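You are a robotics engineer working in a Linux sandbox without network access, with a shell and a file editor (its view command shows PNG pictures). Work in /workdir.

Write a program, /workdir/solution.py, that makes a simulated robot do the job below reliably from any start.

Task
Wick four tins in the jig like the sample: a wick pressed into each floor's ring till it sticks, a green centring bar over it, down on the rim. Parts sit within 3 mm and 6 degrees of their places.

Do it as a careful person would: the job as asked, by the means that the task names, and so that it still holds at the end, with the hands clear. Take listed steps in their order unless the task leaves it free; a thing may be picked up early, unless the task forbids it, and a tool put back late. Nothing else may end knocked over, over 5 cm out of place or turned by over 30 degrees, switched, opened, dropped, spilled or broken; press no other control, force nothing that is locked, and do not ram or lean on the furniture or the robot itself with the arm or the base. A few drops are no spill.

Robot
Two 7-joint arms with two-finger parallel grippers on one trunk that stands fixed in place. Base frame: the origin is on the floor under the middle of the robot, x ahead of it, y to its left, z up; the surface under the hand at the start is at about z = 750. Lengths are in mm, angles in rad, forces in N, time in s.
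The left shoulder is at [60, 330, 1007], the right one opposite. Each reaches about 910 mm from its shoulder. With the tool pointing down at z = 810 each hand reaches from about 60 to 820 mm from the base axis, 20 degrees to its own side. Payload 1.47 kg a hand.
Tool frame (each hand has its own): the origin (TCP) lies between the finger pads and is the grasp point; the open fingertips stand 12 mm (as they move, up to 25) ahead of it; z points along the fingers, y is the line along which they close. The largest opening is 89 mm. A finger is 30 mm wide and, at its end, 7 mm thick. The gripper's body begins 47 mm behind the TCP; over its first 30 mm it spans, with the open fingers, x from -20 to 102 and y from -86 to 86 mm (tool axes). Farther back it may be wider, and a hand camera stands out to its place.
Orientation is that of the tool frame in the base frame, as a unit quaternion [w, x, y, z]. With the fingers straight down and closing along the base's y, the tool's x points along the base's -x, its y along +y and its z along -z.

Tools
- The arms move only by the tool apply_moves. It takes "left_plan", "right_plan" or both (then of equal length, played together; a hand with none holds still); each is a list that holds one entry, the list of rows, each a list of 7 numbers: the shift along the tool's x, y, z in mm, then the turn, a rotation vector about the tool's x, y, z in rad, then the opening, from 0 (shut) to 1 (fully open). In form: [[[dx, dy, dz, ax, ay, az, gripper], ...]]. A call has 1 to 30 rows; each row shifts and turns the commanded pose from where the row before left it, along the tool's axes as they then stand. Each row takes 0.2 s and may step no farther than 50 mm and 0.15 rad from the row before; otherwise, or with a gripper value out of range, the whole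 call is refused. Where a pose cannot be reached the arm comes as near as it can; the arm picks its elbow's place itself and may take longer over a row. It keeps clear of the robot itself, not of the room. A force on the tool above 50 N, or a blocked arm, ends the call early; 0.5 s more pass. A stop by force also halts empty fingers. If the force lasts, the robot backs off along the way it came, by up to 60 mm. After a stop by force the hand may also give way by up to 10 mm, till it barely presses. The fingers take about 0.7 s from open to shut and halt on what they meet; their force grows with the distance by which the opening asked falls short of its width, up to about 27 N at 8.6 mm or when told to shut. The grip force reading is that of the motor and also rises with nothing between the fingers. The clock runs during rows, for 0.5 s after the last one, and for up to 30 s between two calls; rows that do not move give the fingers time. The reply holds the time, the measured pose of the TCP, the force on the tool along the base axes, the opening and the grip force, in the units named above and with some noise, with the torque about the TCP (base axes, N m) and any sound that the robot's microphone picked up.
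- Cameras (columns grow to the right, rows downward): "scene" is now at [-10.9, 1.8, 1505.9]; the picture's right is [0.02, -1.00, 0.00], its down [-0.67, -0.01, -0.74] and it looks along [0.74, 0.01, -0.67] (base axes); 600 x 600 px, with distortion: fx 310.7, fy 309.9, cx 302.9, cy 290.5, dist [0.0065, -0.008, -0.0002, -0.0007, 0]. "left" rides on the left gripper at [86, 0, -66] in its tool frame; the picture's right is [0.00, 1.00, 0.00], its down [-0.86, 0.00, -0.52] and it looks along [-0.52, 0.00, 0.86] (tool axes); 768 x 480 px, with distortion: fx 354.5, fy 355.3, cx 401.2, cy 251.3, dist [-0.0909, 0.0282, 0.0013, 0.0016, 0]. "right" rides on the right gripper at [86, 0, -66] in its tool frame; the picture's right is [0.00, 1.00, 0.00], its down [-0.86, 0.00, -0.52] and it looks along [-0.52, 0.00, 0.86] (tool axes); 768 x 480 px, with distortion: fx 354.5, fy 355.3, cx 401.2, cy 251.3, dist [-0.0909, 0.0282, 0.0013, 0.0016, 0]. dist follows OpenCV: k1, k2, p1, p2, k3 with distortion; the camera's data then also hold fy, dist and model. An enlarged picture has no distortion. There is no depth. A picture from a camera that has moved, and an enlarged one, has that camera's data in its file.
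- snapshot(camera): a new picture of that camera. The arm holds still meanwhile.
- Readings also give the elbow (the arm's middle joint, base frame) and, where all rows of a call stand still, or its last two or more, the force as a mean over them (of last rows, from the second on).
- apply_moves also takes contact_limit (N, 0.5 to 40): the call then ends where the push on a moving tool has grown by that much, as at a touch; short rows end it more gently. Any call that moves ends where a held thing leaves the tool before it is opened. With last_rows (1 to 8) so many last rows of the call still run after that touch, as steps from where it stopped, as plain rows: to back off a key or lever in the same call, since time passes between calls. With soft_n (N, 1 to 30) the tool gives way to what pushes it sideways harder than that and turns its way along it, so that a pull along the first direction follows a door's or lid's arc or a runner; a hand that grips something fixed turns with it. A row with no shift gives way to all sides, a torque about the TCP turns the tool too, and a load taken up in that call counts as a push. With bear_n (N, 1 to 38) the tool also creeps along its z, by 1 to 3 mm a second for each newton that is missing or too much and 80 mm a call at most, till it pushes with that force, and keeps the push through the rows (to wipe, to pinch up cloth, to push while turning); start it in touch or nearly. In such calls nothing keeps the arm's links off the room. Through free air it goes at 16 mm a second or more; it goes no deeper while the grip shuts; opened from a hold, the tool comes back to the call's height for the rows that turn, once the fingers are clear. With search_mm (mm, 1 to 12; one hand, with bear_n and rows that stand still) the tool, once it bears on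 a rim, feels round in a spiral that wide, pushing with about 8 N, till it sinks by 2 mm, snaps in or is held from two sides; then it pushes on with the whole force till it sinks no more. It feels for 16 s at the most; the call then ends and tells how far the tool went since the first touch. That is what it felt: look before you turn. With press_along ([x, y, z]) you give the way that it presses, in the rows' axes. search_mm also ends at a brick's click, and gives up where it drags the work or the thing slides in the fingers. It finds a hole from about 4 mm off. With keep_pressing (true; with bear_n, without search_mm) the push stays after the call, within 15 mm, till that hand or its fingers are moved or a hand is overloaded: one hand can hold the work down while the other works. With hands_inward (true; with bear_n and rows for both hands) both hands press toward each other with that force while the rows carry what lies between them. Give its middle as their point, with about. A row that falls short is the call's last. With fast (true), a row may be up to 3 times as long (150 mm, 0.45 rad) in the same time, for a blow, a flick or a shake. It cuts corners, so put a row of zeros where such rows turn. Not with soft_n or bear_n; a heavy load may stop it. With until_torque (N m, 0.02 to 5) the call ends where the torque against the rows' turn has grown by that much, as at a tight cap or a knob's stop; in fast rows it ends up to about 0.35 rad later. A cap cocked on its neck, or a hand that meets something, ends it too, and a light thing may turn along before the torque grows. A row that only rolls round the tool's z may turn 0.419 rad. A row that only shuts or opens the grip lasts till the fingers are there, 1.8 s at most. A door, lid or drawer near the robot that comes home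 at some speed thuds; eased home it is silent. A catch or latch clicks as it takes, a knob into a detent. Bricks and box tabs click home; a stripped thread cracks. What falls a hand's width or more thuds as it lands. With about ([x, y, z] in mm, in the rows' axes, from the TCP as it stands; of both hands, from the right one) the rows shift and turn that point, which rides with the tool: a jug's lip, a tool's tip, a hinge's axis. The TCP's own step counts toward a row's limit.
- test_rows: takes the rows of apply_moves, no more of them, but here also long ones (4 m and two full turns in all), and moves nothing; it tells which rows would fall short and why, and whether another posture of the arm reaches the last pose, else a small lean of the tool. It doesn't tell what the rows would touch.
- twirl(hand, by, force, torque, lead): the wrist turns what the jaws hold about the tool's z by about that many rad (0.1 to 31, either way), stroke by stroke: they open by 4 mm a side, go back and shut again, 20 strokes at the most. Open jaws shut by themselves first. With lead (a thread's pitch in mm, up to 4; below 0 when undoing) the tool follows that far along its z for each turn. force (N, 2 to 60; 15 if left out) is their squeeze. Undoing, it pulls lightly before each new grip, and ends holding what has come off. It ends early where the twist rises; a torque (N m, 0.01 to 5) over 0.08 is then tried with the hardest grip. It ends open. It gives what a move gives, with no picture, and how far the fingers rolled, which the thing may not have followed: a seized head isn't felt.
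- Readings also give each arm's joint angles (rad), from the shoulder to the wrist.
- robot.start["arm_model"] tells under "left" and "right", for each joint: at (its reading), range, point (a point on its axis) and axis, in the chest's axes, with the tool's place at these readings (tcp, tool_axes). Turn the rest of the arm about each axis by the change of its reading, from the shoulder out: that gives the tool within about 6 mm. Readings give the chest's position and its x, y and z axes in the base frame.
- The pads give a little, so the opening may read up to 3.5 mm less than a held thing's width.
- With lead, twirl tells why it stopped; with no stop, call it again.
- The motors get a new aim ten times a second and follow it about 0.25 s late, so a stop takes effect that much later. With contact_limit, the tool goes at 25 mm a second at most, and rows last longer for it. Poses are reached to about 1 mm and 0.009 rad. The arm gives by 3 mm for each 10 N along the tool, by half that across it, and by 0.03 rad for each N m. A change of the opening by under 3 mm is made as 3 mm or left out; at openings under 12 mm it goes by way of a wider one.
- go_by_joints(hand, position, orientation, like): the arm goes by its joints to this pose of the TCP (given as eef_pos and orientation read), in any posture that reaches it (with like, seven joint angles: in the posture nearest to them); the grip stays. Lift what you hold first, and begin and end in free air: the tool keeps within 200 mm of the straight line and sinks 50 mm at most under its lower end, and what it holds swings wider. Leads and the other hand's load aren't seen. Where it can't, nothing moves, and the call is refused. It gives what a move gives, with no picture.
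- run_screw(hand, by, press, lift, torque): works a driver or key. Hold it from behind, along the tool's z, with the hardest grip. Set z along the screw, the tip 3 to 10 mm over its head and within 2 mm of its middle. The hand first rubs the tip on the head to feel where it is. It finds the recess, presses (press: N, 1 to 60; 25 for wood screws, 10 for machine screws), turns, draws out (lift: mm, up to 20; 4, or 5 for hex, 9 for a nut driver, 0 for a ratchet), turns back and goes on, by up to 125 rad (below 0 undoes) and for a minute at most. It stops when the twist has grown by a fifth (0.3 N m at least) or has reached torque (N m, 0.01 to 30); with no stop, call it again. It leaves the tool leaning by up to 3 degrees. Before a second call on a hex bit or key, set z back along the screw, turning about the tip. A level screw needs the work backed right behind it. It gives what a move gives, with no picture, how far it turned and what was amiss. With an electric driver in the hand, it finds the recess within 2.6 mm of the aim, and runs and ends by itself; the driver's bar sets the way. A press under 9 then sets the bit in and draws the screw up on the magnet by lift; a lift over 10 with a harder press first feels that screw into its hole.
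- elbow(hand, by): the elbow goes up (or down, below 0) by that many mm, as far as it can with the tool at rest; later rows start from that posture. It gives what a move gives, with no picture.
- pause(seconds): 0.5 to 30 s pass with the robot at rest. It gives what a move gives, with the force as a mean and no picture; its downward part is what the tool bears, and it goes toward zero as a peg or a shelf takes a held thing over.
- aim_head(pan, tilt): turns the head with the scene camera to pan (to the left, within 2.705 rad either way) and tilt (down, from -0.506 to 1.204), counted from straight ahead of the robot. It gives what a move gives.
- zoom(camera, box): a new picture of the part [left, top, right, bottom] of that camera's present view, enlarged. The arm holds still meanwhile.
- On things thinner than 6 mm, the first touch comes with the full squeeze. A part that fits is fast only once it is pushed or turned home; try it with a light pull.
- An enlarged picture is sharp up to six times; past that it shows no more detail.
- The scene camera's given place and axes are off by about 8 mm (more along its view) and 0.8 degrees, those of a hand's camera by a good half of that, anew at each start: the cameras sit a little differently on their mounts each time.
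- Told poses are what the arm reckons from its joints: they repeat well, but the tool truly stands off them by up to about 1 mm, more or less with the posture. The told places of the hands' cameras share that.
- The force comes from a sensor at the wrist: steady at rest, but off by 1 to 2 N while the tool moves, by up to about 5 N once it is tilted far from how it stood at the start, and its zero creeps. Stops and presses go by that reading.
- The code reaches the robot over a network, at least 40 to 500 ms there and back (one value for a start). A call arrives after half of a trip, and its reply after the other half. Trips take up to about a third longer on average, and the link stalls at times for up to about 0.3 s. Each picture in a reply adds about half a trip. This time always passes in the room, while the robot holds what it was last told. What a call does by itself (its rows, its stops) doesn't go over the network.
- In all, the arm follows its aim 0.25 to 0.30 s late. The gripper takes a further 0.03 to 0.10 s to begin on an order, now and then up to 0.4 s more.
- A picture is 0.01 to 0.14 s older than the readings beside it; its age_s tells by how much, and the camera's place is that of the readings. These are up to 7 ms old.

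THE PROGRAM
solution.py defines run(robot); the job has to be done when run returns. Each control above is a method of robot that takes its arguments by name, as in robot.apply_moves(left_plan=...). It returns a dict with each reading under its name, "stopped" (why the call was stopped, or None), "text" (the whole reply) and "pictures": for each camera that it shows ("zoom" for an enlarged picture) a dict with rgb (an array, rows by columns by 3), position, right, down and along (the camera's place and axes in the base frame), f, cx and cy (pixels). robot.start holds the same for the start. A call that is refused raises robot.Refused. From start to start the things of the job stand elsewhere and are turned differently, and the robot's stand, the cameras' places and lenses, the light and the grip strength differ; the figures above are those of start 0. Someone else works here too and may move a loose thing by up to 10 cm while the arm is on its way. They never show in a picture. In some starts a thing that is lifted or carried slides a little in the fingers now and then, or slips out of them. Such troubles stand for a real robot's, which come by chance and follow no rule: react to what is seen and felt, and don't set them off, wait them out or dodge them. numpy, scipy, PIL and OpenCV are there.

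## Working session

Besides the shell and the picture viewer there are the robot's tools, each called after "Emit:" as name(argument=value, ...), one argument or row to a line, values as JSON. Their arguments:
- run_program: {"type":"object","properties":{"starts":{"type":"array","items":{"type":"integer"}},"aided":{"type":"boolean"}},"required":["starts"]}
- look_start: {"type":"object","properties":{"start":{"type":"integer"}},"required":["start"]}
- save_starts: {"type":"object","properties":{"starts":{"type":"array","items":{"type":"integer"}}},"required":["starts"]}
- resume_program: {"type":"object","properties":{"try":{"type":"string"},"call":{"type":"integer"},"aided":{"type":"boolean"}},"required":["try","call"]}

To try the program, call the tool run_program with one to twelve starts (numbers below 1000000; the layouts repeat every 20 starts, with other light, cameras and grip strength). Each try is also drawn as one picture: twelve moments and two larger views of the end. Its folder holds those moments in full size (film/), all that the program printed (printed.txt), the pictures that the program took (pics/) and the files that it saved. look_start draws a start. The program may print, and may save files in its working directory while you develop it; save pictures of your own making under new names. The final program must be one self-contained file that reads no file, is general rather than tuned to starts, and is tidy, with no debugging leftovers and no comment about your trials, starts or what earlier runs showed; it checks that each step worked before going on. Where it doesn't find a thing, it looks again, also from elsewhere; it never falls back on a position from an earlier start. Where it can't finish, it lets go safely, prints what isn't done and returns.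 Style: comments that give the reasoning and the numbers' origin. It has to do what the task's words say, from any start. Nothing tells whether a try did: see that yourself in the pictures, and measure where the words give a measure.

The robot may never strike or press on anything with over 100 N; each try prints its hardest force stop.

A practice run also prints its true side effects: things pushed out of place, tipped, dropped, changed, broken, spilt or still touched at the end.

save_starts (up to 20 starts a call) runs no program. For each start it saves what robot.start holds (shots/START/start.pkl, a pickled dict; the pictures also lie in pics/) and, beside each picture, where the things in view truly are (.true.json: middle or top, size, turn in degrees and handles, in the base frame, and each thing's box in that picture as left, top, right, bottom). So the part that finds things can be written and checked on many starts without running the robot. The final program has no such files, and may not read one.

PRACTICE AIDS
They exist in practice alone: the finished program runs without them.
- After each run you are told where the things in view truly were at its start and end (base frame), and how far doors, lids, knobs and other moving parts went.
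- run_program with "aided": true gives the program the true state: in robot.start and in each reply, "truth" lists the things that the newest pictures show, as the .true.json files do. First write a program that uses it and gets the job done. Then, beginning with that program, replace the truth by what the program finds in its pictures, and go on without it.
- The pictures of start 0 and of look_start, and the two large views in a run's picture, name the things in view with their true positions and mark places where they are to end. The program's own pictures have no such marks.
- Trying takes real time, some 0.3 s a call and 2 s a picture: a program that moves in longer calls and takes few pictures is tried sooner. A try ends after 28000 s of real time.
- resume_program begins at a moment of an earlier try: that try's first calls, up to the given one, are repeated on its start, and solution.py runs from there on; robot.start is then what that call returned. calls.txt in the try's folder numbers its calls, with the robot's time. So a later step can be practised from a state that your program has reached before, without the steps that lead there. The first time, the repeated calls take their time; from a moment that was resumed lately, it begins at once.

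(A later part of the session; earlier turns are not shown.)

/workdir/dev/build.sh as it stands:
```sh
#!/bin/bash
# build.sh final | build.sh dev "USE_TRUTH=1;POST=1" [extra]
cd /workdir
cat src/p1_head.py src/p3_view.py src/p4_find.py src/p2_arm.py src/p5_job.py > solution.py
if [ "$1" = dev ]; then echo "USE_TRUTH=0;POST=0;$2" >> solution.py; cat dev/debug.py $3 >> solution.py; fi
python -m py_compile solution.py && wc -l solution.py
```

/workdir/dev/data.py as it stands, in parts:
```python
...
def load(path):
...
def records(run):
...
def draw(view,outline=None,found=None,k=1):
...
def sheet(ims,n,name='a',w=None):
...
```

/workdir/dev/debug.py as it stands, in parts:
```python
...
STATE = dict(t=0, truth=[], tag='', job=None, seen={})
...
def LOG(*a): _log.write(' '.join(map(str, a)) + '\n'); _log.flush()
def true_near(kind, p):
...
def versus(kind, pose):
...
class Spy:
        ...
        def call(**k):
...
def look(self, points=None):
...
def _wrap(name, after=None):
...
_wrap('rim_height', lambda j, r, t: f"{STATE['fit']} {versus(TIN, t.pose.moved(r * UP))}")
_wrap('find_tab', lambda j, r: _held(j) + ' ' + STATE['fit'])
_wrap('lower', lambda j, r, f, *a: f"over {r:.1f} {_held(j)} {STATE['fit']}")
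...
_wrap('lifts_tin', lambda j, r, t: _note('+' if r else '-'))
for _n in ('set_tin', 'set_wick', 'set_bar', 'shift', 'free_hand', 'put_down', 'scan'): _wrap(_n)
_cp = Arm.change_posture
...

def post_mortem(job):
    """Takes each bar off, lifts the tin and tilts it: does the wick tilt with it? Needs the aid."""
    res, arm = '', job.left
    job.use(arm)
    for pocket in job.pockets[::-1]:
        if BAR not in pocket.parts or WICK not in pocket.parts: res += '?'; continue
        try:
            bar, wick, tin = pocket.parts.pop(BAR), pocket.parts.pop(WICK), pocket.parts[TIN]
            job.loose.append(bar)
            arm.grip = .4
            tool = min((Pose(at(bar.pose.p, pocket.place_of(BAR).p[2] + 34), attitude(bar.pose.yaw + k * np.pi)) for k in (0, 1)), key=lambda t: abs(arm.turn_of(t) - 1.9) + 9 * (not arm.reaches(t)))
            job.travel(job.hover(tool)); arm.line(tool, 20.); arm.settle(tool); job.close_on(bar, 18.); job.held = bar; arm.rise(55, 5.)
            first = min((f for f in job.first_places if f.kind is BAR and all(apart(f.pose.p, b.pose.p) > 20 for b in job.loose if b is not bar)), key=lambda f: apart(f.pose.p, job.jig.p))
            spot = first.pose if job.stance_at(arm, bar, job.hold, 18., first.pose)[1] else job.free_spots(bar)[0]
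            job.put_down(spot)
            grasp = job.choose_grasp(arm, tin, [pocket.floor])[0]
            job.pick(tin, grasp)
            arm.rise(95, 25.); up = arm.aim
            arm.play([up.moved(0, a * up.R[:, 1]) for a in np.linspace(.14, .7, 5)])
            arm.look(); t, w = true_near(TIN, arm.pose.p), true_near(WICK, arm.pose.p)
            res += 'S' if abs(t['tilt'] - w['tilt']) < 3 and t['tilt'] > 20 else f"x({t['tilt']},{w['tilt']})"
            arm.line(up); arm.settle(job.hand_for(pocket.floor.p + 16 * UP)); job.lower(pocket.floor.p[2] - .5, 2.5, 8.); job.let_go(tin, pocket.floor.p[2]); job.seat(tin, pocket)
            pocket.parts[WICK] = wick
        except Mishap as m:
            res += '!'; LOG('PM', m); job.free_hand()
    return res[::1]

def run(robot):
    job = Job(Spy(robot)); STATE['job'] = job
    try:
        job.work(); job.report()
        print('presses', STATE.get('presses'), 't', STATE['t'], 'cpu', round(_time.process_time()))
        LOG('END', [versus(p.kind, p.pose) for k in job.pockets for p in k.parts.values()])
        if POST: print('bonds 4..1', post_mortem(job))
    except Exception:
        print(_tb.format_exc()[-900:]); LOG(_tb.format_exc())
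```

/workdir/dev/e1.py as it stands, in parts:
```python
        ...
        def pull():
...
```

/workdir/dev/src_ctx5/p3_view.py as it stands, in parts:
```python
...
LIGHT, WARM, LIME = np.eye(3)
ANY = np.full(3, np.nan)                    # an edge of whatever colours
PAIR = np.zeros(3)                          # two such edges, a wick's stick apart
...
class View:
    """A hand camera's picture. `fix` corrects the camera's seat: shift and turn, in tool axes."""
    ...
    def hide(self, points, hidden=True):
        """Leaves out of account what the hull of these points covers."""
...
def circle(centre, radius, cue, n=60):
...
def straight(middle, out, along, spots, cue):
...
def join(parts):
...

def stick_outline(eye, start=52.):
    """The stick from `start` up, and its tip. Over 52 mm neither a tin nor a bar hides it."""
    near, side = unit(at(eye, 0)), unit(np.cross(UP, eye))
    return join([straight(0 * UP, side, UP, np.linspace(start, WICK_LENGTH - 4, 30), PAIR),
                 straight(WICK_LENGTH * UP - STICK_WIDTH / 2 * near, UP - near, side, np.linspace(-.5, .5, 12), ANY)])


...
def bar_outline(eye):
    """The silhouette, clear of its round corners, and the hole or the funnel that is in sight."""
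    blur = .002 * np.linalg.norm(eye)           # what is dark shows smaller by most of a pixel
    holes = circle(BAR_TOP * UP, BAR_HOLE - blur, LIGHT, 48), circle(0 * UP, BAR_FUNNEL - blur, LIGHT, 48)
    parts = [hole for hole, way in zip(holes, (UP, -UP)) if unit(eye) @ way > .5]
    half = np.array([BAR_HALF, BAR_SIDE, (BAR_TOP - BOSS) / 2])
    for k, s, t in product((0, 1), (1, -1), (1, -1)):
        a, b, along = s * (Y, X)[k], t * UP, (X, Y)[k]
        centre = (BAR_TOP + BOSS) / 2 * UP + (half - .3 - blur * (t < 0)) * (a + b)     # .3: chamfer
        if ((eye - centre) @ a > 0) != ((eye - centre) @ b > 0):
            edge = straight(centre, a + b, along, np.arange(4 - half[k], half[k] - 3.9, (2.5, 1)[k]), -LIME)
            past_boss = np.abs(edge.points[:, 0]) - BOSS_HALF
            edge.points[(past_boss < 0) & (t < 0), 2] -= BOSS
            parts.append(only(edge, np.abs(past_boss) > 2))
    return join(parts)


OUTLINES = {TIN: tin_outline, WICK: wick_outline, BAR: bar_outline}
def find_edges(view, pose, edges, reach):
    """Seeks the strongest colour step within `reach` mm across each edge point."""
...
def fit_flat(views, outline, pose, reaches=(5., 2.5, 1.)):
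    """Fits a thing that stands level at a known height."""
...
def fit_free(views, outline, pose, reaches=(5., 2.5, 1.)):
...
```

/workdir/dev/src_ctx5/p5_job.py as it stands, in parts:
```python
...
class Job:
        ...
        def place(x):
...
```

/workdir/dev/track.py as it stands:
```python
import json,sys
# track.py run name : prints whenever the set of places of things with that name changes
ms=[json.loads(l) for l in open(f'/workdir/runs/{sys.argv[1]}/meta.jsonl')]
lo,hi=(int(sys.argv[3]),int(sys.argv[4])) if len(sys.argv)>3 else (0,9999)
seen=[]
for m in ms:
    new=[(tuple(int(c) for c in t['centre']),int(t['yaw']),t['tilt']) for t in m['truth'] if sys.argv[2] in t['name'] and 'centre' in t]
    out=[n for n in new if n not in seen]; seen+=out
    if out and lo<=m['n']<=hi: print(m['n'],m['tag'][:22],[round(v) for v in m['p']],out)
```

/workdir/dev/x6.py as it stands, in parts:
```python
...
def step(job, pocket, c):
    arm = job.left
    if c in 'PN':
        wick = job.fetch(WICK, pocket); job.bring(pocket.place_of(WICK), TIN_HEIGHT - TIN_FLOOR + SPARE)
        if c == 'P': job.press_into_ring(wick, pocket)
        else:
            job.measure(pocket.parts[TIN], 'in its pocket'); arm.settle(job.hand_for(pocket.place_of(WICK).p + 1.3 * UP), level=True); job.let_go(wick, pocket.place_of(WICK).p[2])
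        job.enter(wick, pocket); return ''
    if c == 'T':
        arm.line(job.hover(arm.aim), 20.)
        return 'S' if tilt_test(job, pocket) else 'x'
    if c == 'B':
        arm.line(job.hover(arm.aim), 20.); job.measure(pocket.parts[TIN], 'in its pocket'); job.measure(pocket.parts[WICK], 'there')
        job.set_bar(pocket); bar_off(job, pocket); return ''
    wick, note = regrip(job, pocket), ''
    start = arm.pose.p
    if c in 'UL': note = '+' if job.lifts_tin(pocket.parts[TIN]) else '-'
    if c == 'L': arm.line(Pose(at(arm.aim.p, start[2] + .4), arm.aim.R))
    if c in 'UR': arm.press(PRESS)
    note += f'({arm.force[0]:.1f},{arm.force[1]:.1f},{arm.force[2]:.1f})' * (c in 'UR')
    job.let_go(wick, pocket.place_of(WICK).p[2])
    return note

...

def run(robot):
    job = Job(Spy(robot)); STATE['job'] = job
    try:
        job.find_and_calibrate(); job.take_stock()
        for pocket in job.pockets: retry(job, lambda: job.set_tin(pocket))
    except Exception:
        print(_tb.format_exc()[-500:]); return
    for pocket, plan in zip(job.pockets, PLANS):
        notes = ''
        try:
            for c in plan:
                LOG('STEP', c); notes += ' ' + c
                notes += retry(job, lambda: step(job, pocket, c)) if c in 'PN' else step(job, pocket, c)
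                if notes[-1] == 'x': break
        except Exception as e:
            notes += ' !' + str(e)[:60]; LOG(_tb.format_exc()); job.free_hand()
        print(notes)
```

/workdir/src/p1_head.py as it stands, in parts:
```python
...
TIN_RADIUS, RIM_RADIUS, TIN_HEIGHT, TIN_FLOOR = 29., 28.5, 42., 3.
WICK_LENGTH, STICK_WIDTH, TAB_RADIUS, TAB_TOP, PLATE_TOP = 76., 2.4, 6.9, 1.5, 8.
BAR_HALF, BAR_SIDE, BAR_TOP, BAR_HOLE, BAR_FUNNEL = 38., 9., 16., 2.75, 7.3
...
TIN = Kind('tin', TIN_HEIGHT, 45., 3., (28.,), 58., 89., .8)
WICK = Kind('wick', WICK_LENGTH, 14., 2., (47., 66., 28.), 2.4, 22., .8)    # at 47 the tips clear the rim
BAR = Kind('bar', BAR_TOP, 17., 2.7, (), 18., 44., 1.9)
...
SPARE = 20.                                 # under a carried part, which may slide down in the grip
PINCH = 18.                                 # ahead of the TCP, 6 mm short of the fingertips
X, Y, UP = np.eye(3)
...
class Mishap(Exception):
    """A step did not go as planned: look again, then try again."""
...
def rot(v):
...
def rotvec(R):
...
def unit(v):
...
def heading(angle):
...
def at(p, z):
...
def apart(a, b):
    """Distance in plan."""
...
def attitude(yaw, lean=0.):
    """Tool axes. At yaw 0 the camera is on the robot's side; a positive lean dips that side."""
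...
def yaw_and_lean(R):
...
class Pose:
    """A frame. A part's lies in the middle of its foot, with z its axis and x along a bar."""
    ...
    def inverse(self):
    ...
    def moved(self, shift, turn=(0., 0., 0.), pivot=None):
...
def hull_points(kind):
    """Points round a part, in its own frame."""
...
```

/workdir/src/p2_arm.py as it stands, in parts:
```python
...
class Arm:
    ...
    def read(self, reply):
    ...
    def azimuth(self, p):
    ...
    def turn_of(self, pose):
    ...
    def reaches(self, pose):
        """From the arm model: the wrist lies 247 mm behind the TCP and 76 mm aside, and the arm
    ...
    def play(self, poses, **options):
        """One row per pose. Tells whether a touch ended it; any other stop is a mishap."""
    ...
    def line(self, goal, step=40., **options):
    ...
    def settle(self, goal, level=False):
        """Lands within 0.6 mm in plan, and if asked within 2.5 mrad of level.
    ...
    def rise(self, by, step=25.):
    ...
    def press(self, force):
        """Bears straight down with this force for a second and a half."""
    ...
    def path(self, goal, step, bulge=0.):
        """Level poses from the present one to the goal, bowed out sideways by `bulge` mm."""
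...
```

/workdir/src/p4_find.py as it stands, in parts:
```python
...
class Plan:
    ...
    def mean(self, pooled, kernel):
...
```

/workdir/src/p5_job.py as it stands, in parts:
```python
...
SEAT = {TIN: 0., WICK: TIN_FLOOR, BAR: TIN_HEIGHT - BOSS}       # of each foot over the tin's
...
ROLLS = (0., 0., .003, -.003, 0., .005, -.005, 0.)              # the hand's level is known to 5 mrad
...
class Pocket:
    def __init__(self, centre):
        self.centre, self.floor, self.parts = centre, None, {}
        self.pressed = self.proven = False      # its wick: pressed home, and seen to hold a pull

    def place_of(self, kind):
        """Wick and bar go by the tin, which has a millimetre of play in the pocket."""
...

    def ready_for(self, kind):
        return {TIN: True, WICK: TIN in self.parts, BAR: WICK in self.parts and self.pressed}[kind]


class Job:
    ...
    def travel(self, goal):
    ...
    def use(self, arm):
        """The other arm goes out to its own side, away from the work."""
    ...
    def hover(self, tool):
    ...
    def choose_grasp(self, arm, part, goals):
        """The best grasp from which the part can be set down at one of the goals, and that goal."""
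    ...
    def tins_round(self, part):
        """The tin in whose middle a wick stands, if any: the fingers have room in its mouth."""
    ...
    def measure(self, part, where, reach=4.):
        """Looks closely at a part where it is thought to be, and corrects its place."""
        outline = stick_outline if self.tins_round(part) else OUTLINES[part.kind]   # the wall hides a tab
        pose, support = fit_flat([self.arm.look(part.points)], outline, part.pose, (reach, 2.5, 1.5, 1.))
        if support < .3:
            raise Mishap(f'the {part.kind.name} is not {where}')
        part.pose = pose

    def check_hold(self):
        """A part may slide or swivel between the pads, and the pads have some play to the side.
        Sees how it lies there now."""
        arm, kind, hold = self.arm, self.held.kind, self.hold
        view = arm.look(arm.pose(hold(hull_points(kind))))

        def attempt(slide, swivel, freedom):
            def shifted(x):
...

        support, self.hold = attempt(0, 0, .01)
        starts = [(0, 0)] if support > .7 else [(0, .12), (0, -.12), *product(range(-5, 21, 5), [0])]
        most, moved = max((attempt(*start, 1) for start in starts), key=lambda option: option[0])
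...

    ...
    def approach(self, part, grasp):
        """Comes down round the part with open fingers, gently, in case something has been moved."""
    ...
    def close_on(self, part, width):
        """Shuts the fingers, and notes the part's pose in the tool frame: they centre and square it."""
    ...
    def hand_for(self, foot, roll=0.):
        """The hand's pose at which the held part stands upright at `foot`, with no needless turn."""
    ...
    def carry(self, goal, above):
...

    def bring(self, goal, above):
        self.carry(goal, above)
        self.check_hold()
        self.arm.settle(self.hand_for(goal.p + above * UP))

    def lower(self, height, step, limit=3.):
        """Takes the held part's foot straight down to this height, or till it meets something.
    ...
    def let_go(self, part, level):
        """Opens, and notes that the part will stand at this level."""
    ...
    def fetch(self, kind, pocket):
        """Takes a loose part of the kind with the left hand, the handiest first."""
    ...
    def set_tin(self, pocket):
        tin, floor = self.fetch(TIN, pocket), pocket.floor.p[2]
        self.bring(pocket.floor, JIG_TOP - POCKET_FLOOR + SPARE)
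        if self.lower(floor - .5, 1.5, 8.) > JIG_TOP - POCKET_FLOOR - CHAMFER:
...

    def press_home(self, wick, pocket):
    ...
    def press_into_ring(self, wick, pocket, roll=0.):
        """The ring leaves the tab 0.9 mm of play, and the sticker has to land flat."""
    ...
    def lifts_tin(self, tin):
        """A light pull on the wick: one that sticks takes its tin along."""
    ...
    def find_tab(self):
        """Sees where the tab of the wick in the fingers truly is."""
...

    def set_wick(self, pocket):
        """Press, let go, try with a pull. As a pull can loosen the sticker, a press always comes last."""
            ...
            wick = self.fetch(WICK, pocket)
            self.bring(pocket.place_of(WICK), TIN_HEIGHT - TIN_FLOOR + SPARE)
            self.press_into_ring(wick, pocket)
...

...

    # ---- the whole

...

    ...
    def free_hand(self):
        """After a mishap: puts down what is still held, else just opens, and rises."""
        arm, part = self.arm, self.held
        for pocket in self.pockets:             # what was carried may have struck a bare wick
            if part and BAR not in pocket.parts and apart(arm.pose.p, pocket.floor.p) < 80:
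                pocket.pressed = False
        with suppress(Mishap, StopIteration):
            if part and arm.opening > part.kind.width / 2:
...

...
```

View /workdir/pics/a.png

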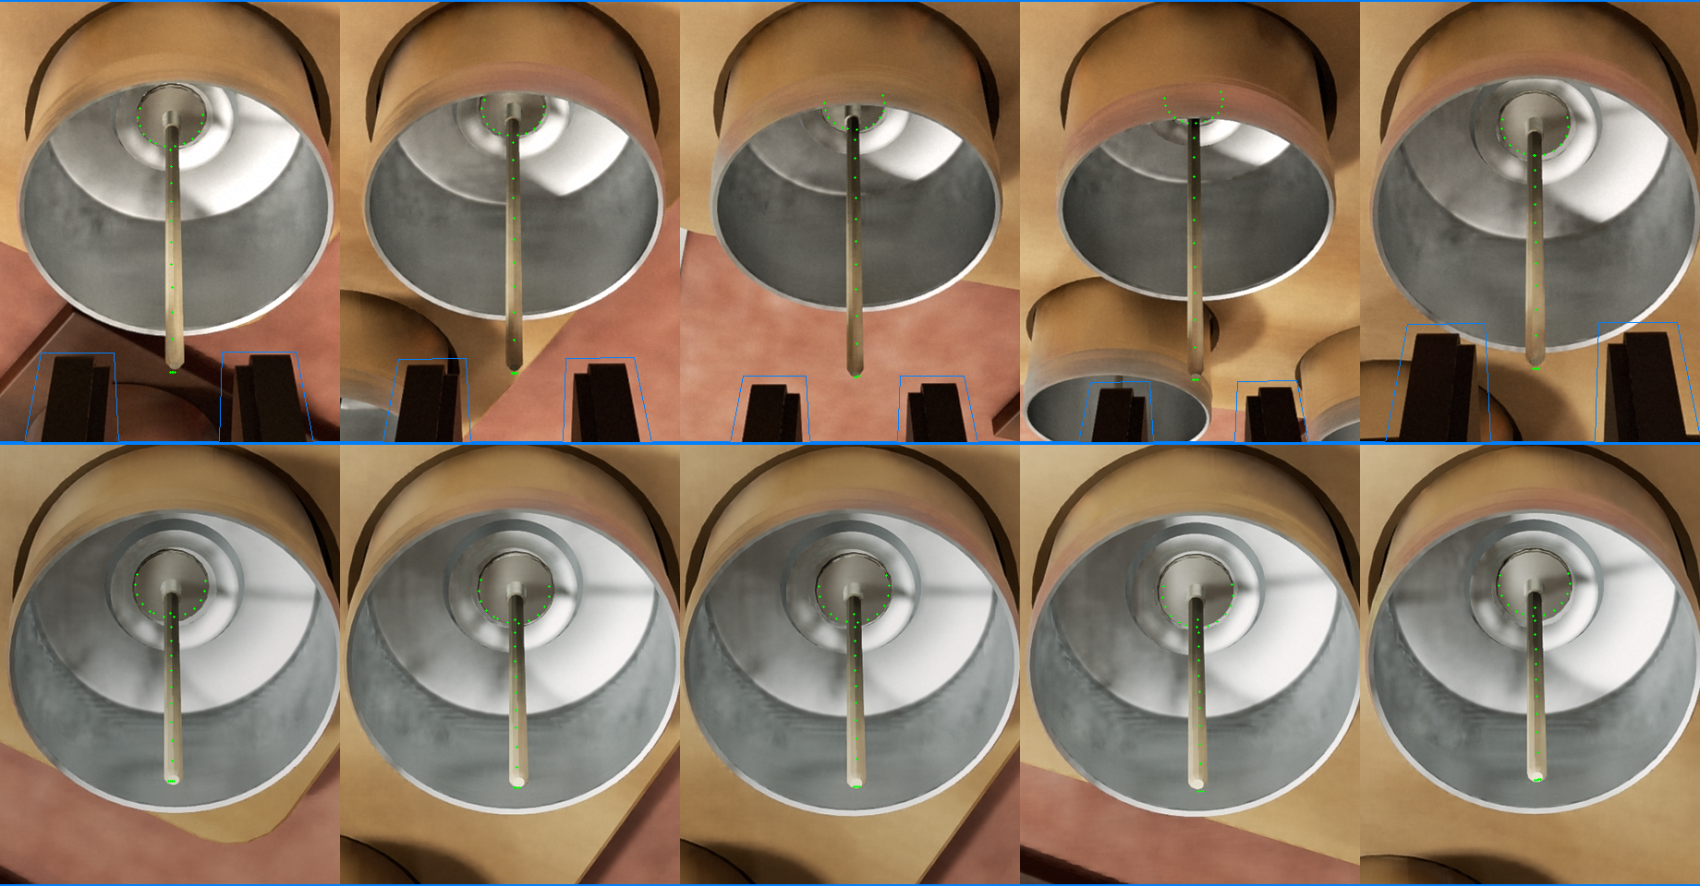

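```bash
cd /workdir; grep -n "change_posture\|^!!\|^scan\|^take_stock\|^set_\|choose_grasp bar\|check_hold" runs/042_start15/log.txt | cut -c1-170 | head -70; n=$(grep -n "change_posture" runs/042_start15/log.txt | head -1 | cut -d: -f1); sed -n "$((n-8)),$((n+14))p" runs/042_start15/log.txt | cut -c1-175 | grep -v PIC
```

```text
8:scan (0.1s): 
55:change_posture left
59:scan (0.3s): 
73:scan (0.2s): 
84:scan (0.2s): 
85:take_stock (40.7s): 
114:    #130 PIC check_hold
115:check_hold (0.0s): [tin [561.8 149.9 789.4] tilt 0.2 err [ 1.8  0.9 -1.6] truetilt 0] x=[ 0.05 -0.05 -0.16 -0.01] sup=0.98
124:set_tin (0.3s): 
136:    #146 PIC check_hold
137:check_hold (0.0s): [tin [466.5 151.7 790.9] tilt 0.4 err [ 1.5  0.9 -2.1] truetilt 1] x=[-0.09  0.31 -0.11 -0.  ] sup=0.74
147:set_tin (0.3s): 
160:    #164 PIC check_hold
161:check_hold (0.1s): [tin [560.   55.1 788.8] tilt 0.3 err [ 1.9  1.1 -2.2] truetilt 0] x=[-0.06  0.32 -0.04  0.  ] sup=0.02
171:set_tin (0.4s): 
184:    #182 PIC check_hold
185:check_hold (0.0s): [tin [464.3  56.5 791.3] tilt 0.3 err [ 1.4  0.7 -1.7] truetilt 1] x=[-0.08  0.5  -0.11  0.  ] sup=0.73
194:set_tin (0.4s): 
196:change_posture left
208:    #200 PIC check_hold
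209:check_hold (0.0s): [wick [561.5 149.8 821.8] tilt 0.2 err [ 1.6  0.6 -2.2] truetilt 0] x=[-0.03 -0.31 -0.59 -0.01] sup=0.73
230:set_wick (0.5s): 
242:    #224 PIC check_hold
243:check_hold (0.1s): [wick [465.1 150.3 801.8] tilt 1.4 err [  4.    1.7 -11.2] truetilt 6] x=[0.3  0.12 0.99 0.03] sup=0.64
255:!! set_wick: the fingers missed the wick x=[ 0.12  0.18 -0.  ] sup=0.99
276:change_posture left
280:scan (0.2s): 
294:scan (0.1s): 
305:scan (0.1s): 
306:take_stock (32.7s): 
354:change_posture left
358:scan (0.2s): 
360:take_stock (9.3s): 
384:    #359 PIC check_hold
385:check_hold (0.1s): [wick [465.4 151.1 822.6] tilt 0.2 err [ 1.5  0.1 -1.4] truetilt 0] x=[ 0.34 -0.31  1.62  0.03] sup=0.48
446:set_wick (0.8s): 
458:    #411 PIC check_hold
459:check_hold (0.0s): [wick [558.7  54.6 822.6] tilt 0.1 err [ 0.7  0.5 -1.4] truetilt 0] x=[ 0.01  0.19  0.16 -0.01] sup=0.87
480:set_wick (0.5s): 
495:    #438 PIC check_hold
496:check_hold (0.1s): [wick [462.4  56.6 825.6] tilt 0.2 err [-1.5 -0.5  0.6] truetilt 0] x=[-0.09  0.11  0.3  -0.02] sup=0.41
551:set_wick (0.7s): 
552:choose_grasp bar (0.2s): left [462.7 -18.7 779.2] turn 3.95 lean -0.60 jaws 28.0 goal [560.4 149.7 796.3]
563:    #490 PIC check_hold
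564:check_hold (0.1s): [bar [560.9 150.1 859.6] tilt 1.9 err [ 1.   0.4 -0.4] truetilt 0] x=[ 0.06  0.91 -0.61 -0.  ] sup=0.08
577:set_bar (0.6s): 
578:choose_grasp bar (0.0s): left [ 445.9 -104.6  782.3] turn 0.70 lean -0.00 jaws 44.0 goal [466.7 151.1 796.3]
589:    #509 PIC check_hold
590:check_hold (0.0s): [bar [467.4 150.4 859.7] tilt 0.2 err [ 0.5 -0.6 -2.3] truetilt 0] x=[ 0.01 -0.23  0.26 -0.01] sup=0.80
606:set_bar (0.3s): 
607:choose_grasp bar (0.0s): left [ 523.2 -127.6  782.3] turn 2.05 lean -0.00 jaws 44.0 goal [559.9  53.9 796.3]
618:    #531 PIC check_hold
619:check_hold (0.0s): [bar [559.8  53.5 859.6] tilt 0.2 err [-0.2 -0.4 -1.4] truetilt 0] x=[ 0.05 -0.7   0.13 -0.01] sup=0.84
634:set_bar (0.3s): 
635:choose_grasp bar (0.0s): left [ 419.3 -174.7  782.3] turn 0.81 lean -0.00 jaws 44.0 goal [466.5  56.1 796.3]
646:    #552 PIC check_hold
647:check_hold (0.2s): [bar [466.8  55.7 858.8] tilt 0.1 err [ 0.8  0.7 -2.2] truetilt 0] x=[0.04 0.69 0.14 0.  ] sup=0.05
663:set_bar (0.5s): 
666:change_posture left
684:change_posture left
688:scan (0.3s): 
690:take_stock (12.8s): 
712:!! measure tin where it was: the tin is not where it was x=[-0.79  2.95 -0.  ] sup=0.12
    #69 l t=99.1 n=5 at=[500.3, 54.4, 937.8] F=[0.1, -1.0, 0.3] op=0.0 J=[ 2.1 -1.  -1.4  2.3 -1.5  0.9  0.9]  
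    #72 l t=101.9 n=5 at=[534.5, -79.9, 936.7] F=[0.3, -1.3, 0.1] op=0.0 J=[ 2.7 -1.  -1.6  1.9 -1.4  0.9  0.8]  
    #75 l t=105.4 n=8 at=[300.5, -13.9, 938.2] F=[0.5, -1.3, 0.4] op=0.0 J=[ 2.2 -1.1 -1.1  2.6 -1.4  0.9  0.9]  
    #78 l t=108.3 n=6 at=[345.4, -191.9, 937.5] F=[0.5, -1.3, 0.4] op=0.0 J=[ 2.9 -0.9 -1.6  2.  -1.4  0.9  0.8]  
change_posture left
    #81 l t=110.4 n=2 at=[344.8, -191.7, 978.5] F=[0.5, -1.2, 0.3] op=0.0 J=[ 2.9 -0.9 -1.5  2.  -1.3  1.   0.8]  
    #83 l t=115.7 n=2 at=[498.9, -215.7, 938.4] F=[0.3, -1.2, 0.6] op=0.0 J=[ 0.4  0.5  0.5  1.7 -0.5  0.5  0.3]  
scan (0.3s): 
follow_jig (0.2s): True [513.3 103.5 770.3] yaw -0.015 x=[-0.16  0.3  -0.  ] sup=0.80
    #86 l t=134.1 n=7 at=[415.4, -17.6, 937.0] F=[0.2, -1.2, 0.5] op=0.0 J=[ 0.1 -0.2  0.7  2.5  0.4  0.2 -0.3]  
    #89 l t=137.2 n=7 at=[547.0, 138.9, 936.5] F=[0.0, -0.9, 0.7] op=0.0 J=[-0.2 -0.1  0.5  2.4  0.1  0.2 -0.1]  
    #92 l t=142.0 n=10 at=[226.9, 133.8, 936.4] F=[0.5, -1.1, 0.7] op=0.0 J=[ 1.3 -1.6 -0.5  3.2 -0.8  1.   0.5]  
    #95 l t=145.3 n=8 at=[393.9, 334.1, 935.9] F=[-0.4, -0.1, 0.4] op=0.0 J=[ 0.8 -1.2 -0.9  2.9 -1.2  1.   0.8]  
    #98 l t=147.9 n=4 at=[523.4, 351.8, 936.1] F=[-0.6, -0.6, 0.5] op=0.0 J=[ 1.3 -0.9 -1.3  2.5 -1.3  0.8  0.9]  
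```

```bash
cd /workdir; cat > dev/t11.py <<'E'
import sys; sys.path.insert(0,'/workdir/dev')
from data import *
exec(''.join(open(f'/workdir/src/{n}.py').read() for n in ('p1_head','p3_view')))
np.set_printoptions(precision=1,suppress=True)
ims=[]
for spec in sys.argv[1:]:
    run,ns=spec.split(':'); ns=[int(n) for n in ns.split(',')]
    for m in records(run):
        if m['n'] in ns:
            pic=load(m['file']); tool=Pose(m['p'],m['R']); v=View(pic,tool,m['opening'],np.array(m['fix']))
            kind=WICK if m['opening']<6 else BAR if m['opening']<30 else TIN
            pose=tool*Pose(m['hold'][:3],rot(m['hold'][3:]))
            e=OUTLINES[kind](pose.inverse()(v.origin)); v.rgb=pic['rgb']
            p2,sup=fit_free([v],OUTLINES[kind],pose,(3,2,1))
            print(m['n'],m['tag'],sup,np.array(m['hold']))
            ims.append(draw(v,[pose(e.points)],find_edges(v,pose,e,2.)))
sheet(ims,3,w=576)
E
grep -n "PIC check_hold" runs/042_start0/log.txt | tail -1; python dev/t11.py 042_start15:224,490,552,164,438 042_start0:$(grep "PIC check_hold" runs/042_start0/log.txt | tail -1 | sed 's/.*#\([0-9]*\).*/\1/')
```

```text
467:    #379 PIC check_hold
164 check_hold 0.9807223071654637 [-0.7 -0.  45.1 -1.3  2.8 -0. ]
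224 check_hold 0.4445188873261213 [ 0.3 -0.  64.6  2.  -2.4 -0. ]
438 check_hold 0.7301779778071624 [ 7.3 -0.  64.3  0.  -3.  -0. ]
490 check_hold 0.532105452567339 [-9.1 -0.  31.5 -3.  -0.  -0.9]
552 check_hold 0.7472511900490836 [ 0.   0.  33.8 -3.1 -0.  -0. ]
379 check_hold 0.7172258559944509 [-7.9  0.  32.  -0.   2.6 -0. ]
```

View /workdir/pics/a.png

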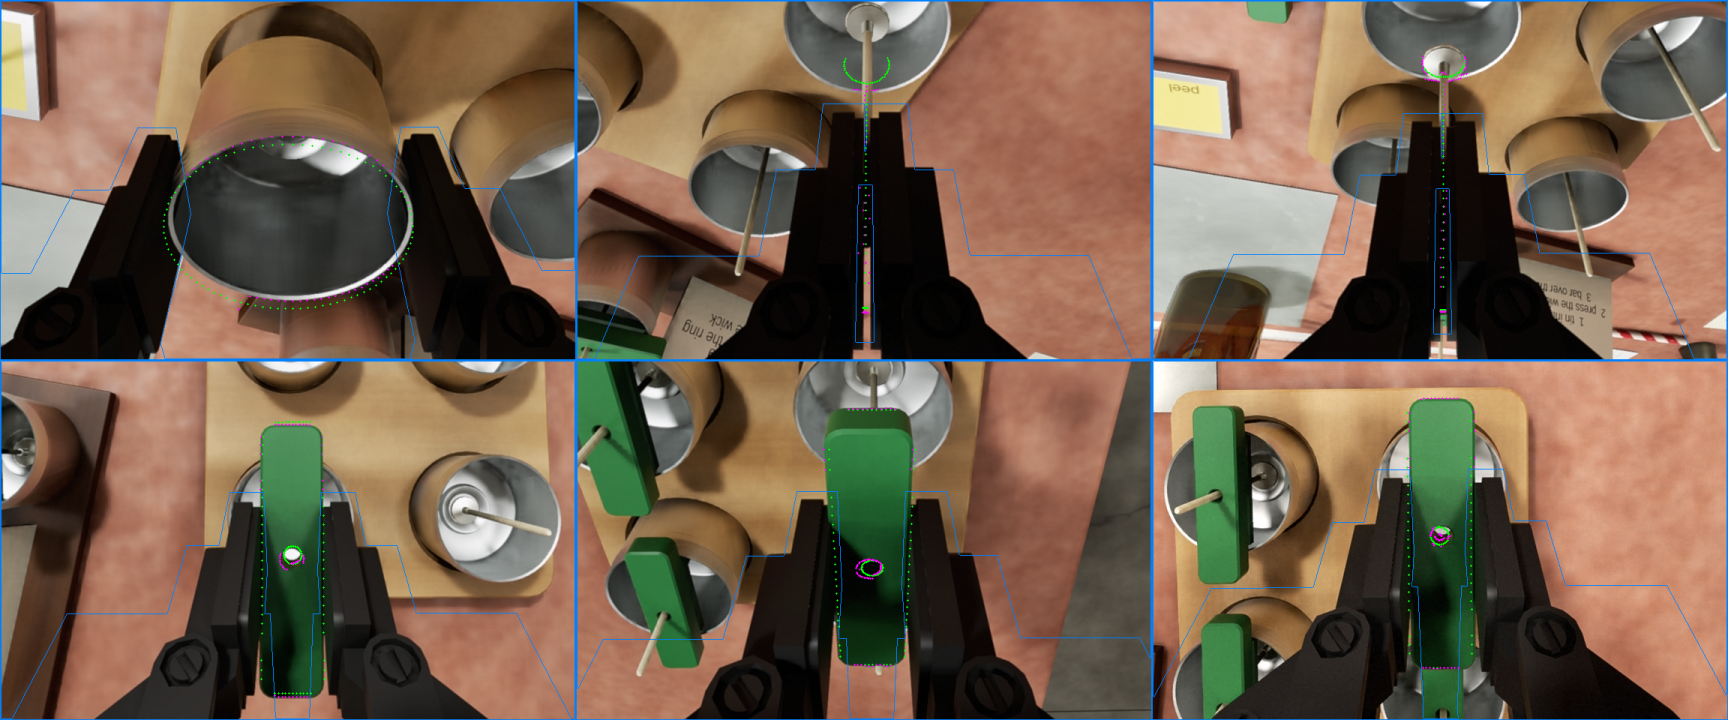

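```bash
cd /workdir; sed -n "690,716p" runs/042_start15/log.txt | cut -c1-200 | sed 's/J=\[[^]]*\]//' | tail -20; python dev/track.py 042_start15 bar 590 640;  python dev/track.py 042_start15 tin 590 640
```

```text
    #599 l t=974.6 n=17 at=[464.2, 57.4, 879.7] F=[0.3, 0.1, 0.0] op=36.0   
    #600 l t=976.1 n=3 at=[465.1, 56.3, 830.2] F=[0.5, 0.1, -0.1] op=36.0   
    #601 l t=977.3 n=2 at=[466.3, 57.1, 830.6] F=[0.4, 0.1, 0.0] op=36.0   
    #602 l t=978.6 n=2 at=[465.4, 56.9, 830.5] F=[0.5, -0.2, 0.4] op=36.0   
    #603 l t=980.1 n=1 at=[465.3, 56.8, 830.4] F=[0.6, 0.0, 0.2] op=18.0   
    #604 l t=983.1 n=11 at=[465.2, 57.1, 885.1] F=[0.3, 0.0, -0.1] op=18.0   
    #606 l t=985.2 n=4 at=[473.7, -18.2, 856.2] F=[0.3, 0.0, 0.1] op=18.0   
    #607 l t=986.7 n=3 at=[472.7, -18.9, 802.5] F=[0.4, -0.1, 0.2] op=18.0   
    #608 l t=988.0 n=8 at=[473.0, -18.5, 802.0] F=[0.2, 0.1, 0.7] op=18.0  {'contact_limit': 2.0} stopped in row 2 (left hand): the force on the tool changed by a
    #609 l t=989.2 n=1 at=[473.0, -18.6, 801.9] F=[0.2, 0.0, 0.4] op=25.6   
    #610 l t=990.9 n=4 at=[472.4, -17.8, 878.6] F=[0.5, 0.1, 0.4] op=25.6   
put_down (0.1s): 
choose_grasp tin (0.0s): left [465.6  56.9 806.3] turn 1.29 lean 0.00 jaws 89.0 goal [464.8  56.6 760.3]
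    #612 l t=994.0 n=9 at=[465.4, 56.4, 877.8] F=[0.4, 0.2, 0.2] op=88.8   
    #613 PIC measure tin where it was
!! measure tin where it was: the tin is not where it was x=[-0.79  2.95 -0.  ] sup=0.12
PM the tin is not where it was
    #614 l t=995.6 n=1 at=[465.6, 56.3, 877.8] F=[0.4, 0.0, -0.1] op=88.8   
free_hand (0.0s): 
    #616 l t=998.6 n=9 at=[559.2, 55.6, 880.6] F=[0.3, -0.3, 0.1] op=36.0   
613 measure tin where it w [465, 56, 878] [((469, -19, 766), -104, 19)]
629 measure tin where it w [558, 55, 878] [((447, -104, 758), -113, 0)]
636  [560, 56, 902] [((465, 152, 806), -91, 0), ((469, -19, 766), -103, 18)]
613 measure tin where it w [465, 56, 878] [((461, 59, 796), -157, 69)]
629 measure tin where it w [558, 55, 878] [((560, 55, 783), -66, 0), ((461, 59, 796), -157, 68)]
636  [560, 56, 902] [((465, 151, 783), 50, 0), ((560, 150, 783), -40, 0), ((547, 46, 885), -62, 40), ((460, 59, 796), -157, 68)]
```

```bash
cd /workdir; python - <<'E'
import re
def sub(f,a,b,n=1):
    s=open(f).read(); assert s.count(a)>=1,(f,a); open(f,'w').write(s.replace(a,b,n))
v='src/p3_view.py'; j='src/p5_job.py'
sub(v,'''def stick_outline(eye, start=52.):
    """The stick from `start` up, and its tip. Over 52 mm neither a tin nor a bar hides it."""
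    near, side = unit(at(eye, 0)), unit(np.cross(UP, eye))
    return join([straight(0 * UP, side, UP, np.linspace(start, WICK_LENGTH - 4, 30), PAIR),
                 straight(WICK_LENGTH * UP - STICK_WIDTH / 2 * near, UP - near, side, np.linspace(-.5, .5, 12), ANY)])
''','''def shaft_outline(eye, start=52.):
    """The stick's sides from `start` up. Over 52 mm neither a tin nor a bar hides them."""
    return straight(0 * UP, unit(np.cross(UP, eye)), UP, np.linspace(start, WICK_LENGTH - 4, 30), PAIR)


def stick_outline(eye, start=52.):
    near, side = unit(at(eye, 0)), unit(np.cross(UP, eye))
    tip = straight(WICK_LENGTH * UP - STICK_WIDTH / 2 * near, UP - near, side, np.linspace(-.5, .5, 12), ANY)
    return join([shaft_outline(eye, start), tip])
''')
sub(v,'''    holes = circle(BAR_TOP * UP, BAR_HOLE - blur, LIGHT, 48), circle(0 * UP, BAR_FUNNEL - blur, LIGHT, 48)
''','''    cue = LIME if unit(eye)[2] > .87 else LIGHT         # within 30 degrees one sees through the hole
    holes = circle(BAR_TOP * UP, BAR_HOLE - blur, cue, 48), circle(0 * UP, BAR_FUNNEL - blur, LIGHT, 48)
''')
sub(j,'''        """Looks closely at a part where it is thought to be, and corrects its place."""
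        outline = stick_outline if self.tins_round(part) else OUTLINES[part.kind]   # the wall hides a tab
''','''        """Looks closely at a part where it is thought to be, and corrects its place. In a tin, a
        wick's tab is hidden and its tip is easily taken for the rim, so only its sides count."""
        outline = shaft_outline if self.tins_round(part) else OUTLINES[part.kind]
''')
sub(j,"[(0, .12), (0, -.12), *product(range(-5, 21, 5), [0])]","product(range(-5, 21, 5), (0, .12, -.12))")
sub(j,'''    def bring(self, goal, above):
        self.carry(goal, above)
        self.check_hold()
        self.arm.settle(self.hand_for(goal.p + above * UP))
''','''    def find_rim(self, tin):
        """Sees where the tin is from the hand's present posture, past the part that it holds."""
        view = self.arm.look(tin.points)
        view.hide((self.arm.pose * self.hold)(hull_points(self.held.kind)))
        pose, support = fit_flat([view], tin_outline, tin.pose, (3., 1.5, .8))
        if support > .3:
            tin.pose = pose

    def bring(self, pocket, above):
        kind = self.held.kind
        self.carry(pocket.place_of(kind), above)
        self.check_hold()
        if kind is BAR:
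            self.find_rim(pocket.parts[TIN])
        self.arm.settle(self.hand_for(pocket.place_of(kind).p + above * UP))
''')
sub(j,"self.bring(pocket.floor, JIG","self.bring(pocket, JIG")
sub(j,"self.bring(pocket.place_of(WICK), TIN_H","self.bring(pocket, TIN_H")
s=open(j).read()
a=s.index("    def set_wick"); b=s.index("    # ---- the whole")
s=s[:a]+'''    def reach_for_wick(self, pocket):
        wick = pocket.parts[WICK]
        grasp = self.choose_grasp(self.left, wick, [pocket.place_of(WICK)])[0]
        if not grasp:
            raise Mishap('there is no room for the hand at a wick')
        self.use(self.left)
        self.approach(wick, grasp)
        return wick

    def set_wick(self, pocket):
        """Press, let go, try with a pull. As a pull can loosen the sticker, a press always comes last."""
        if WICK in pocket.parts:
            wick = self.reach_for_wick(pocket)
        else:
            wick = self.fetch(WICK, pocket)
            self.bring(pocket, TIN_HEIGHT - TIN_FLOOR + SPARE)
            self.press_into_ring(wick, pocket)
        for roll in ROLLS:
            self.close_on(wick, WICK.width)
            pocket.proven = self.lifts_tin(pocket.parts[TIN])
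            if pocket.proven:
                self.press_home(wick, pocket)
                break
            self.arm.rise(10, 4.)
            self.find_tab()
            self.press_into_ring(wick, pocket, roll)
        self.measure(pocket.parts[TIN], 'in its pocket')
        self.seat(wick, pocket)
        pocket.pressed = True

    def set_bar(self, pocket):
        """The hole leaves the stick 1.5 mm of play, so the bar has to come down well centred."""
        bar, tin, seat = self.fetch(BAR, pocket), pocket.parts[TIN], pocket.place_of(BAR).p[2]
        pocket.secured = False
        self.bring(pocket, WICK_LENGTH + TIN_FLOOR - SEAT[BAR] + SPARE)
        if self.lower(seat + 25, 2.5) > 3 or self.lower(seat + 9, 4.) > 3:
            raise Mishap('the bar does not go over its wick')
        self.find_rim(tin)
        for along in (0., 1., -1., 2., -2.):    # the boss has a millimetre of play inside the rim
            self.arm.settle(self.hand_for(at(tin.pose.p, seat + 9) + along * self.arm.pose.R[:, 0]))
            if self.lower(seat - 1, 1.) < 3.5:
                break
        else:
            raise Mishap('the bar does not go down on the rim')
        self.let_go(bar, seat)
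        self.seat(bar, pocket)

    def secure_wick(self, pocket):
        """A bar that brushes the stick can peel the sticker off, so it gets one more press."""
        wick = self.reach_for_wick(pocket)
        self.close_on(wick, WICK.width)
        self.press_home(wick, pocket)
        self.seat(wick, pocket)
        pocket.secured = True

'''+s[b:]
open(j,'w').write(s)
sub(j,"        self.pressed = self.proven = False      # its wick: pressed home, and seen to hold a pull\n",
 "        # Its wick: pressed home, seen to hold a pull, and pressed once more under its bar.\n        self.pressed = self.proven = self.secured = False\n")
E
sed -n '/# ---- the whole/,$p' src/p5_job.py | head -12
```

```text
    # ---- the whole

    def steps_left(self):
        return [(kind, pocket) for kind in (TIN, WICK, BAR) for pocket in self.pockets
                if kind not in pocket.parts or kind is WICK and not pocket.pressed]

    def can_do(self, kind, pocket):
        in_the_way = any(np.min(np.linalg.norm((part.points - pocket.floor.p)[:, :2], axis=1)) < MOUTH
                         for part in self.loose)
        return pocket.ready_for(kind) and not in_the_way and (kind in pocket.parts or self.standing(kind))

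    def free_hand(self):
```

```bash
cd /workdir; python - <<'E'
def sub(f,a,b,n=1):
    s=open(f).read(); assert s.count(a)>=1,(f,a); open(f,'w').write(s.replace(a,b,n))
j='src/p5_job.py'
sub(j,"    def set_bar(self, pocket):\n","    def lay_bar(self, pocket):\n")
sub(j,'''    def secure_wick(self, pocket):
        """A bar that brushes the stick can peel the sticker off, so it gets one more press."""
''','''    def set_bar(self, pocket):
        """A bar that brushes the stick can peel the sticker, so the wick then gets one more press."""
        if BAR not in pocket.parts:
            self.lay_bar(pocket)
''')
sub(j,'''        return [(kind, pocket) for kind in (TIN, WICK, BAR) for pocket in self.pockets
                if kind not in pocket.parts or kind is WICK and not pocket.pressed]
''','''        return [(kind, pocket) for kind in (TIN, WICK, BAR) for pocket in self.pockets if not pocket.done(kind)]
''')
sub(j,'''    def ready_for(self, kind):
        return {TIN: True, WICK: TIN in self.parts, BAR: WICK in self.parts and self.pressed}[kind]
''','''    def done(self, kind):
        return kind in self.parts and {TIN: True, WICK: self.pressed, BAR: self.secured}[kind]

    def ready_for(self, kind):
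        return kind is TIN or self.done(TIN if kind is WICK else WICK)
''')
sub(j,'''        for pocket in self.pockets:             # what was carried may have struck a bare wick
            if part and BAR not in pocket.parts and apart(arm.pose.p, pocket.floor.p) < 80:
                pocket.pressed = False
''','''        for pocket in self.pockets:             # what was carried may have struck a wick
            if part and apart(arm.pose.p, pocket.floor.p) < 80:
                pocket.pressed, pocket.secured = pocket.pressed and BAR in pocket.parts, False
''')
d='dev/debug.py'
sub(d,"'set_bar', 'shift'","'set_bar', 'lay_bar', 'shift'")
sub(d,"_wrap('find_tab'","_wrap('find_rim', lambda j, r, t: versus(TIN, t.pose) + ' ' + STATE['fit'])\n_wrap('find_tab'")
s=open(d).read(); a=s.index("def post_mortem"); b=s.index("def run(robot)")
s=s[:a]+'''def rock_test(job, pocket):
    """Lifts the tin with its bar on and tilts it both ways: a loose wick rocks by 4 degrees. Needs the aid."""
    arm, tin, bar = job.left, pocket.parts[TIN], pocket.parts[BAR]
    STATE['tag'] = 'pm'
    options = [Pose(tin.pose(28 * UP) - PINCH * attitude(y, l)[:, 2], attitude(y, l)) for y in (bar.pose.yaw, bar.pose.yaw + np.pi) for l in (0, .1, -.1, .2, -.2, .3, -.3)]
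    tool = min(options, key=lambda t: abs(arm.turn_of(t) - 1.9) + 9 * (not arm.reaches(t.moved(50 * UP))) + 5 * abs(yaw_and_lean(t.R)[1]))
    arm.grip = .76; job.travel(job.hover(tool)); arm.line(tool, 20.); arm.settle(tool); job.close_on(tin, 58.)
    arm.rise(100, 15.); up = arm.aim
    up = up.moved(-heading(arm.azimuth(up.p)) * max(apart(up.p, arm.shoulder) - 450, 0)); arm.line(up, 15.)
    total = []
    for way in (1, -1):
        d = []
        for a in (.5, .57, .64):
            goal = up.moved(0, way * a * up.R[:, 1]); arm.play([arm.aim.moved(0, rotvec(goal.R @ arm.aim.R.T) * k / 12) for k in range(1, 13)] if a == .5 else [goal])
            arm.call('snapshot', camera='left'); STATE['skip'] = 1
            t, w = true_near(TIN, arm.pose.p), true_near(WICK, arm.pose.p); d.append(w['tilt'] - t['tilt'])
        total.append(np.mean(d)); arm.play([arm.aim.moved(0, rotvec(up.R @ arm.aim.R.T) * k / 12) for k in range(1, 13)])
    arm.line(job.hand_for(pocket.floor.p + 100 * UP), 15.); arm.line(job.hand_for(pocket.floor.p + 16 * UP), 15.); arm.settle(job.hand_for(pocket.floor.p + 16 * UP))
    job.lower(pocket.floor.p[2] - .5, 2.5, 8.); job.let_go(tin, pocket.floor.p[2]); arm.line(job.hover(arm.aim), 20.)
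    for k in (WICK, BAR): pocket.parts[k].pose = Pose(at(tin.pose.p, pocket.parts[k].pose.p[2]), pocket.parts[k].pose.R)
    return f"{'S' if sum(total) < 2 else 'x'}({total[0]:.1f},{total[1]:.1f})"

def post_mortem(job):
    res = ''
    job.use(job.left)
    for pocket in job.pockets:
        try: res += ' ' + (rock_test(job, pocket) if BAR in pocket.parts else '?')
        except Mishap as m: res += ' !'; LOG('PM', m); job.free_hand()
    return res

'''+s[b:].replace("'bonds 4..1'","'bonds'")
open(d,'w').write(s)
x='dev/x6.py'
sub(x,"job.bring(pocket.place_of(WICK), ","job.bring(pocket, ")
sub(x,"    if c == 'B':","""    if c == 'K':
        arm.line(job.hover(arm.aim), 20.); return rock_test(job, pocket)
    if c == 'b':
        arm.line(job.hover(arm.aim), 20.); job.lay_bar(pocket); return ''
    if c == 's':
        job.measure(pocket.parts[TIN], 'x') if 0 else 0; job.set_bar(pocket); return ''
    if c == 'B':""")
sub(x,"job.set_bar(pocket); bar_off","job.lay_bar(pocket); bar_off")
E
dev/build.sh dev "PLANS=['NbKsK','PUbKsK','NbKsK','PUbKsK']" dev/x6.py
```

```text
1672 solution.py
```

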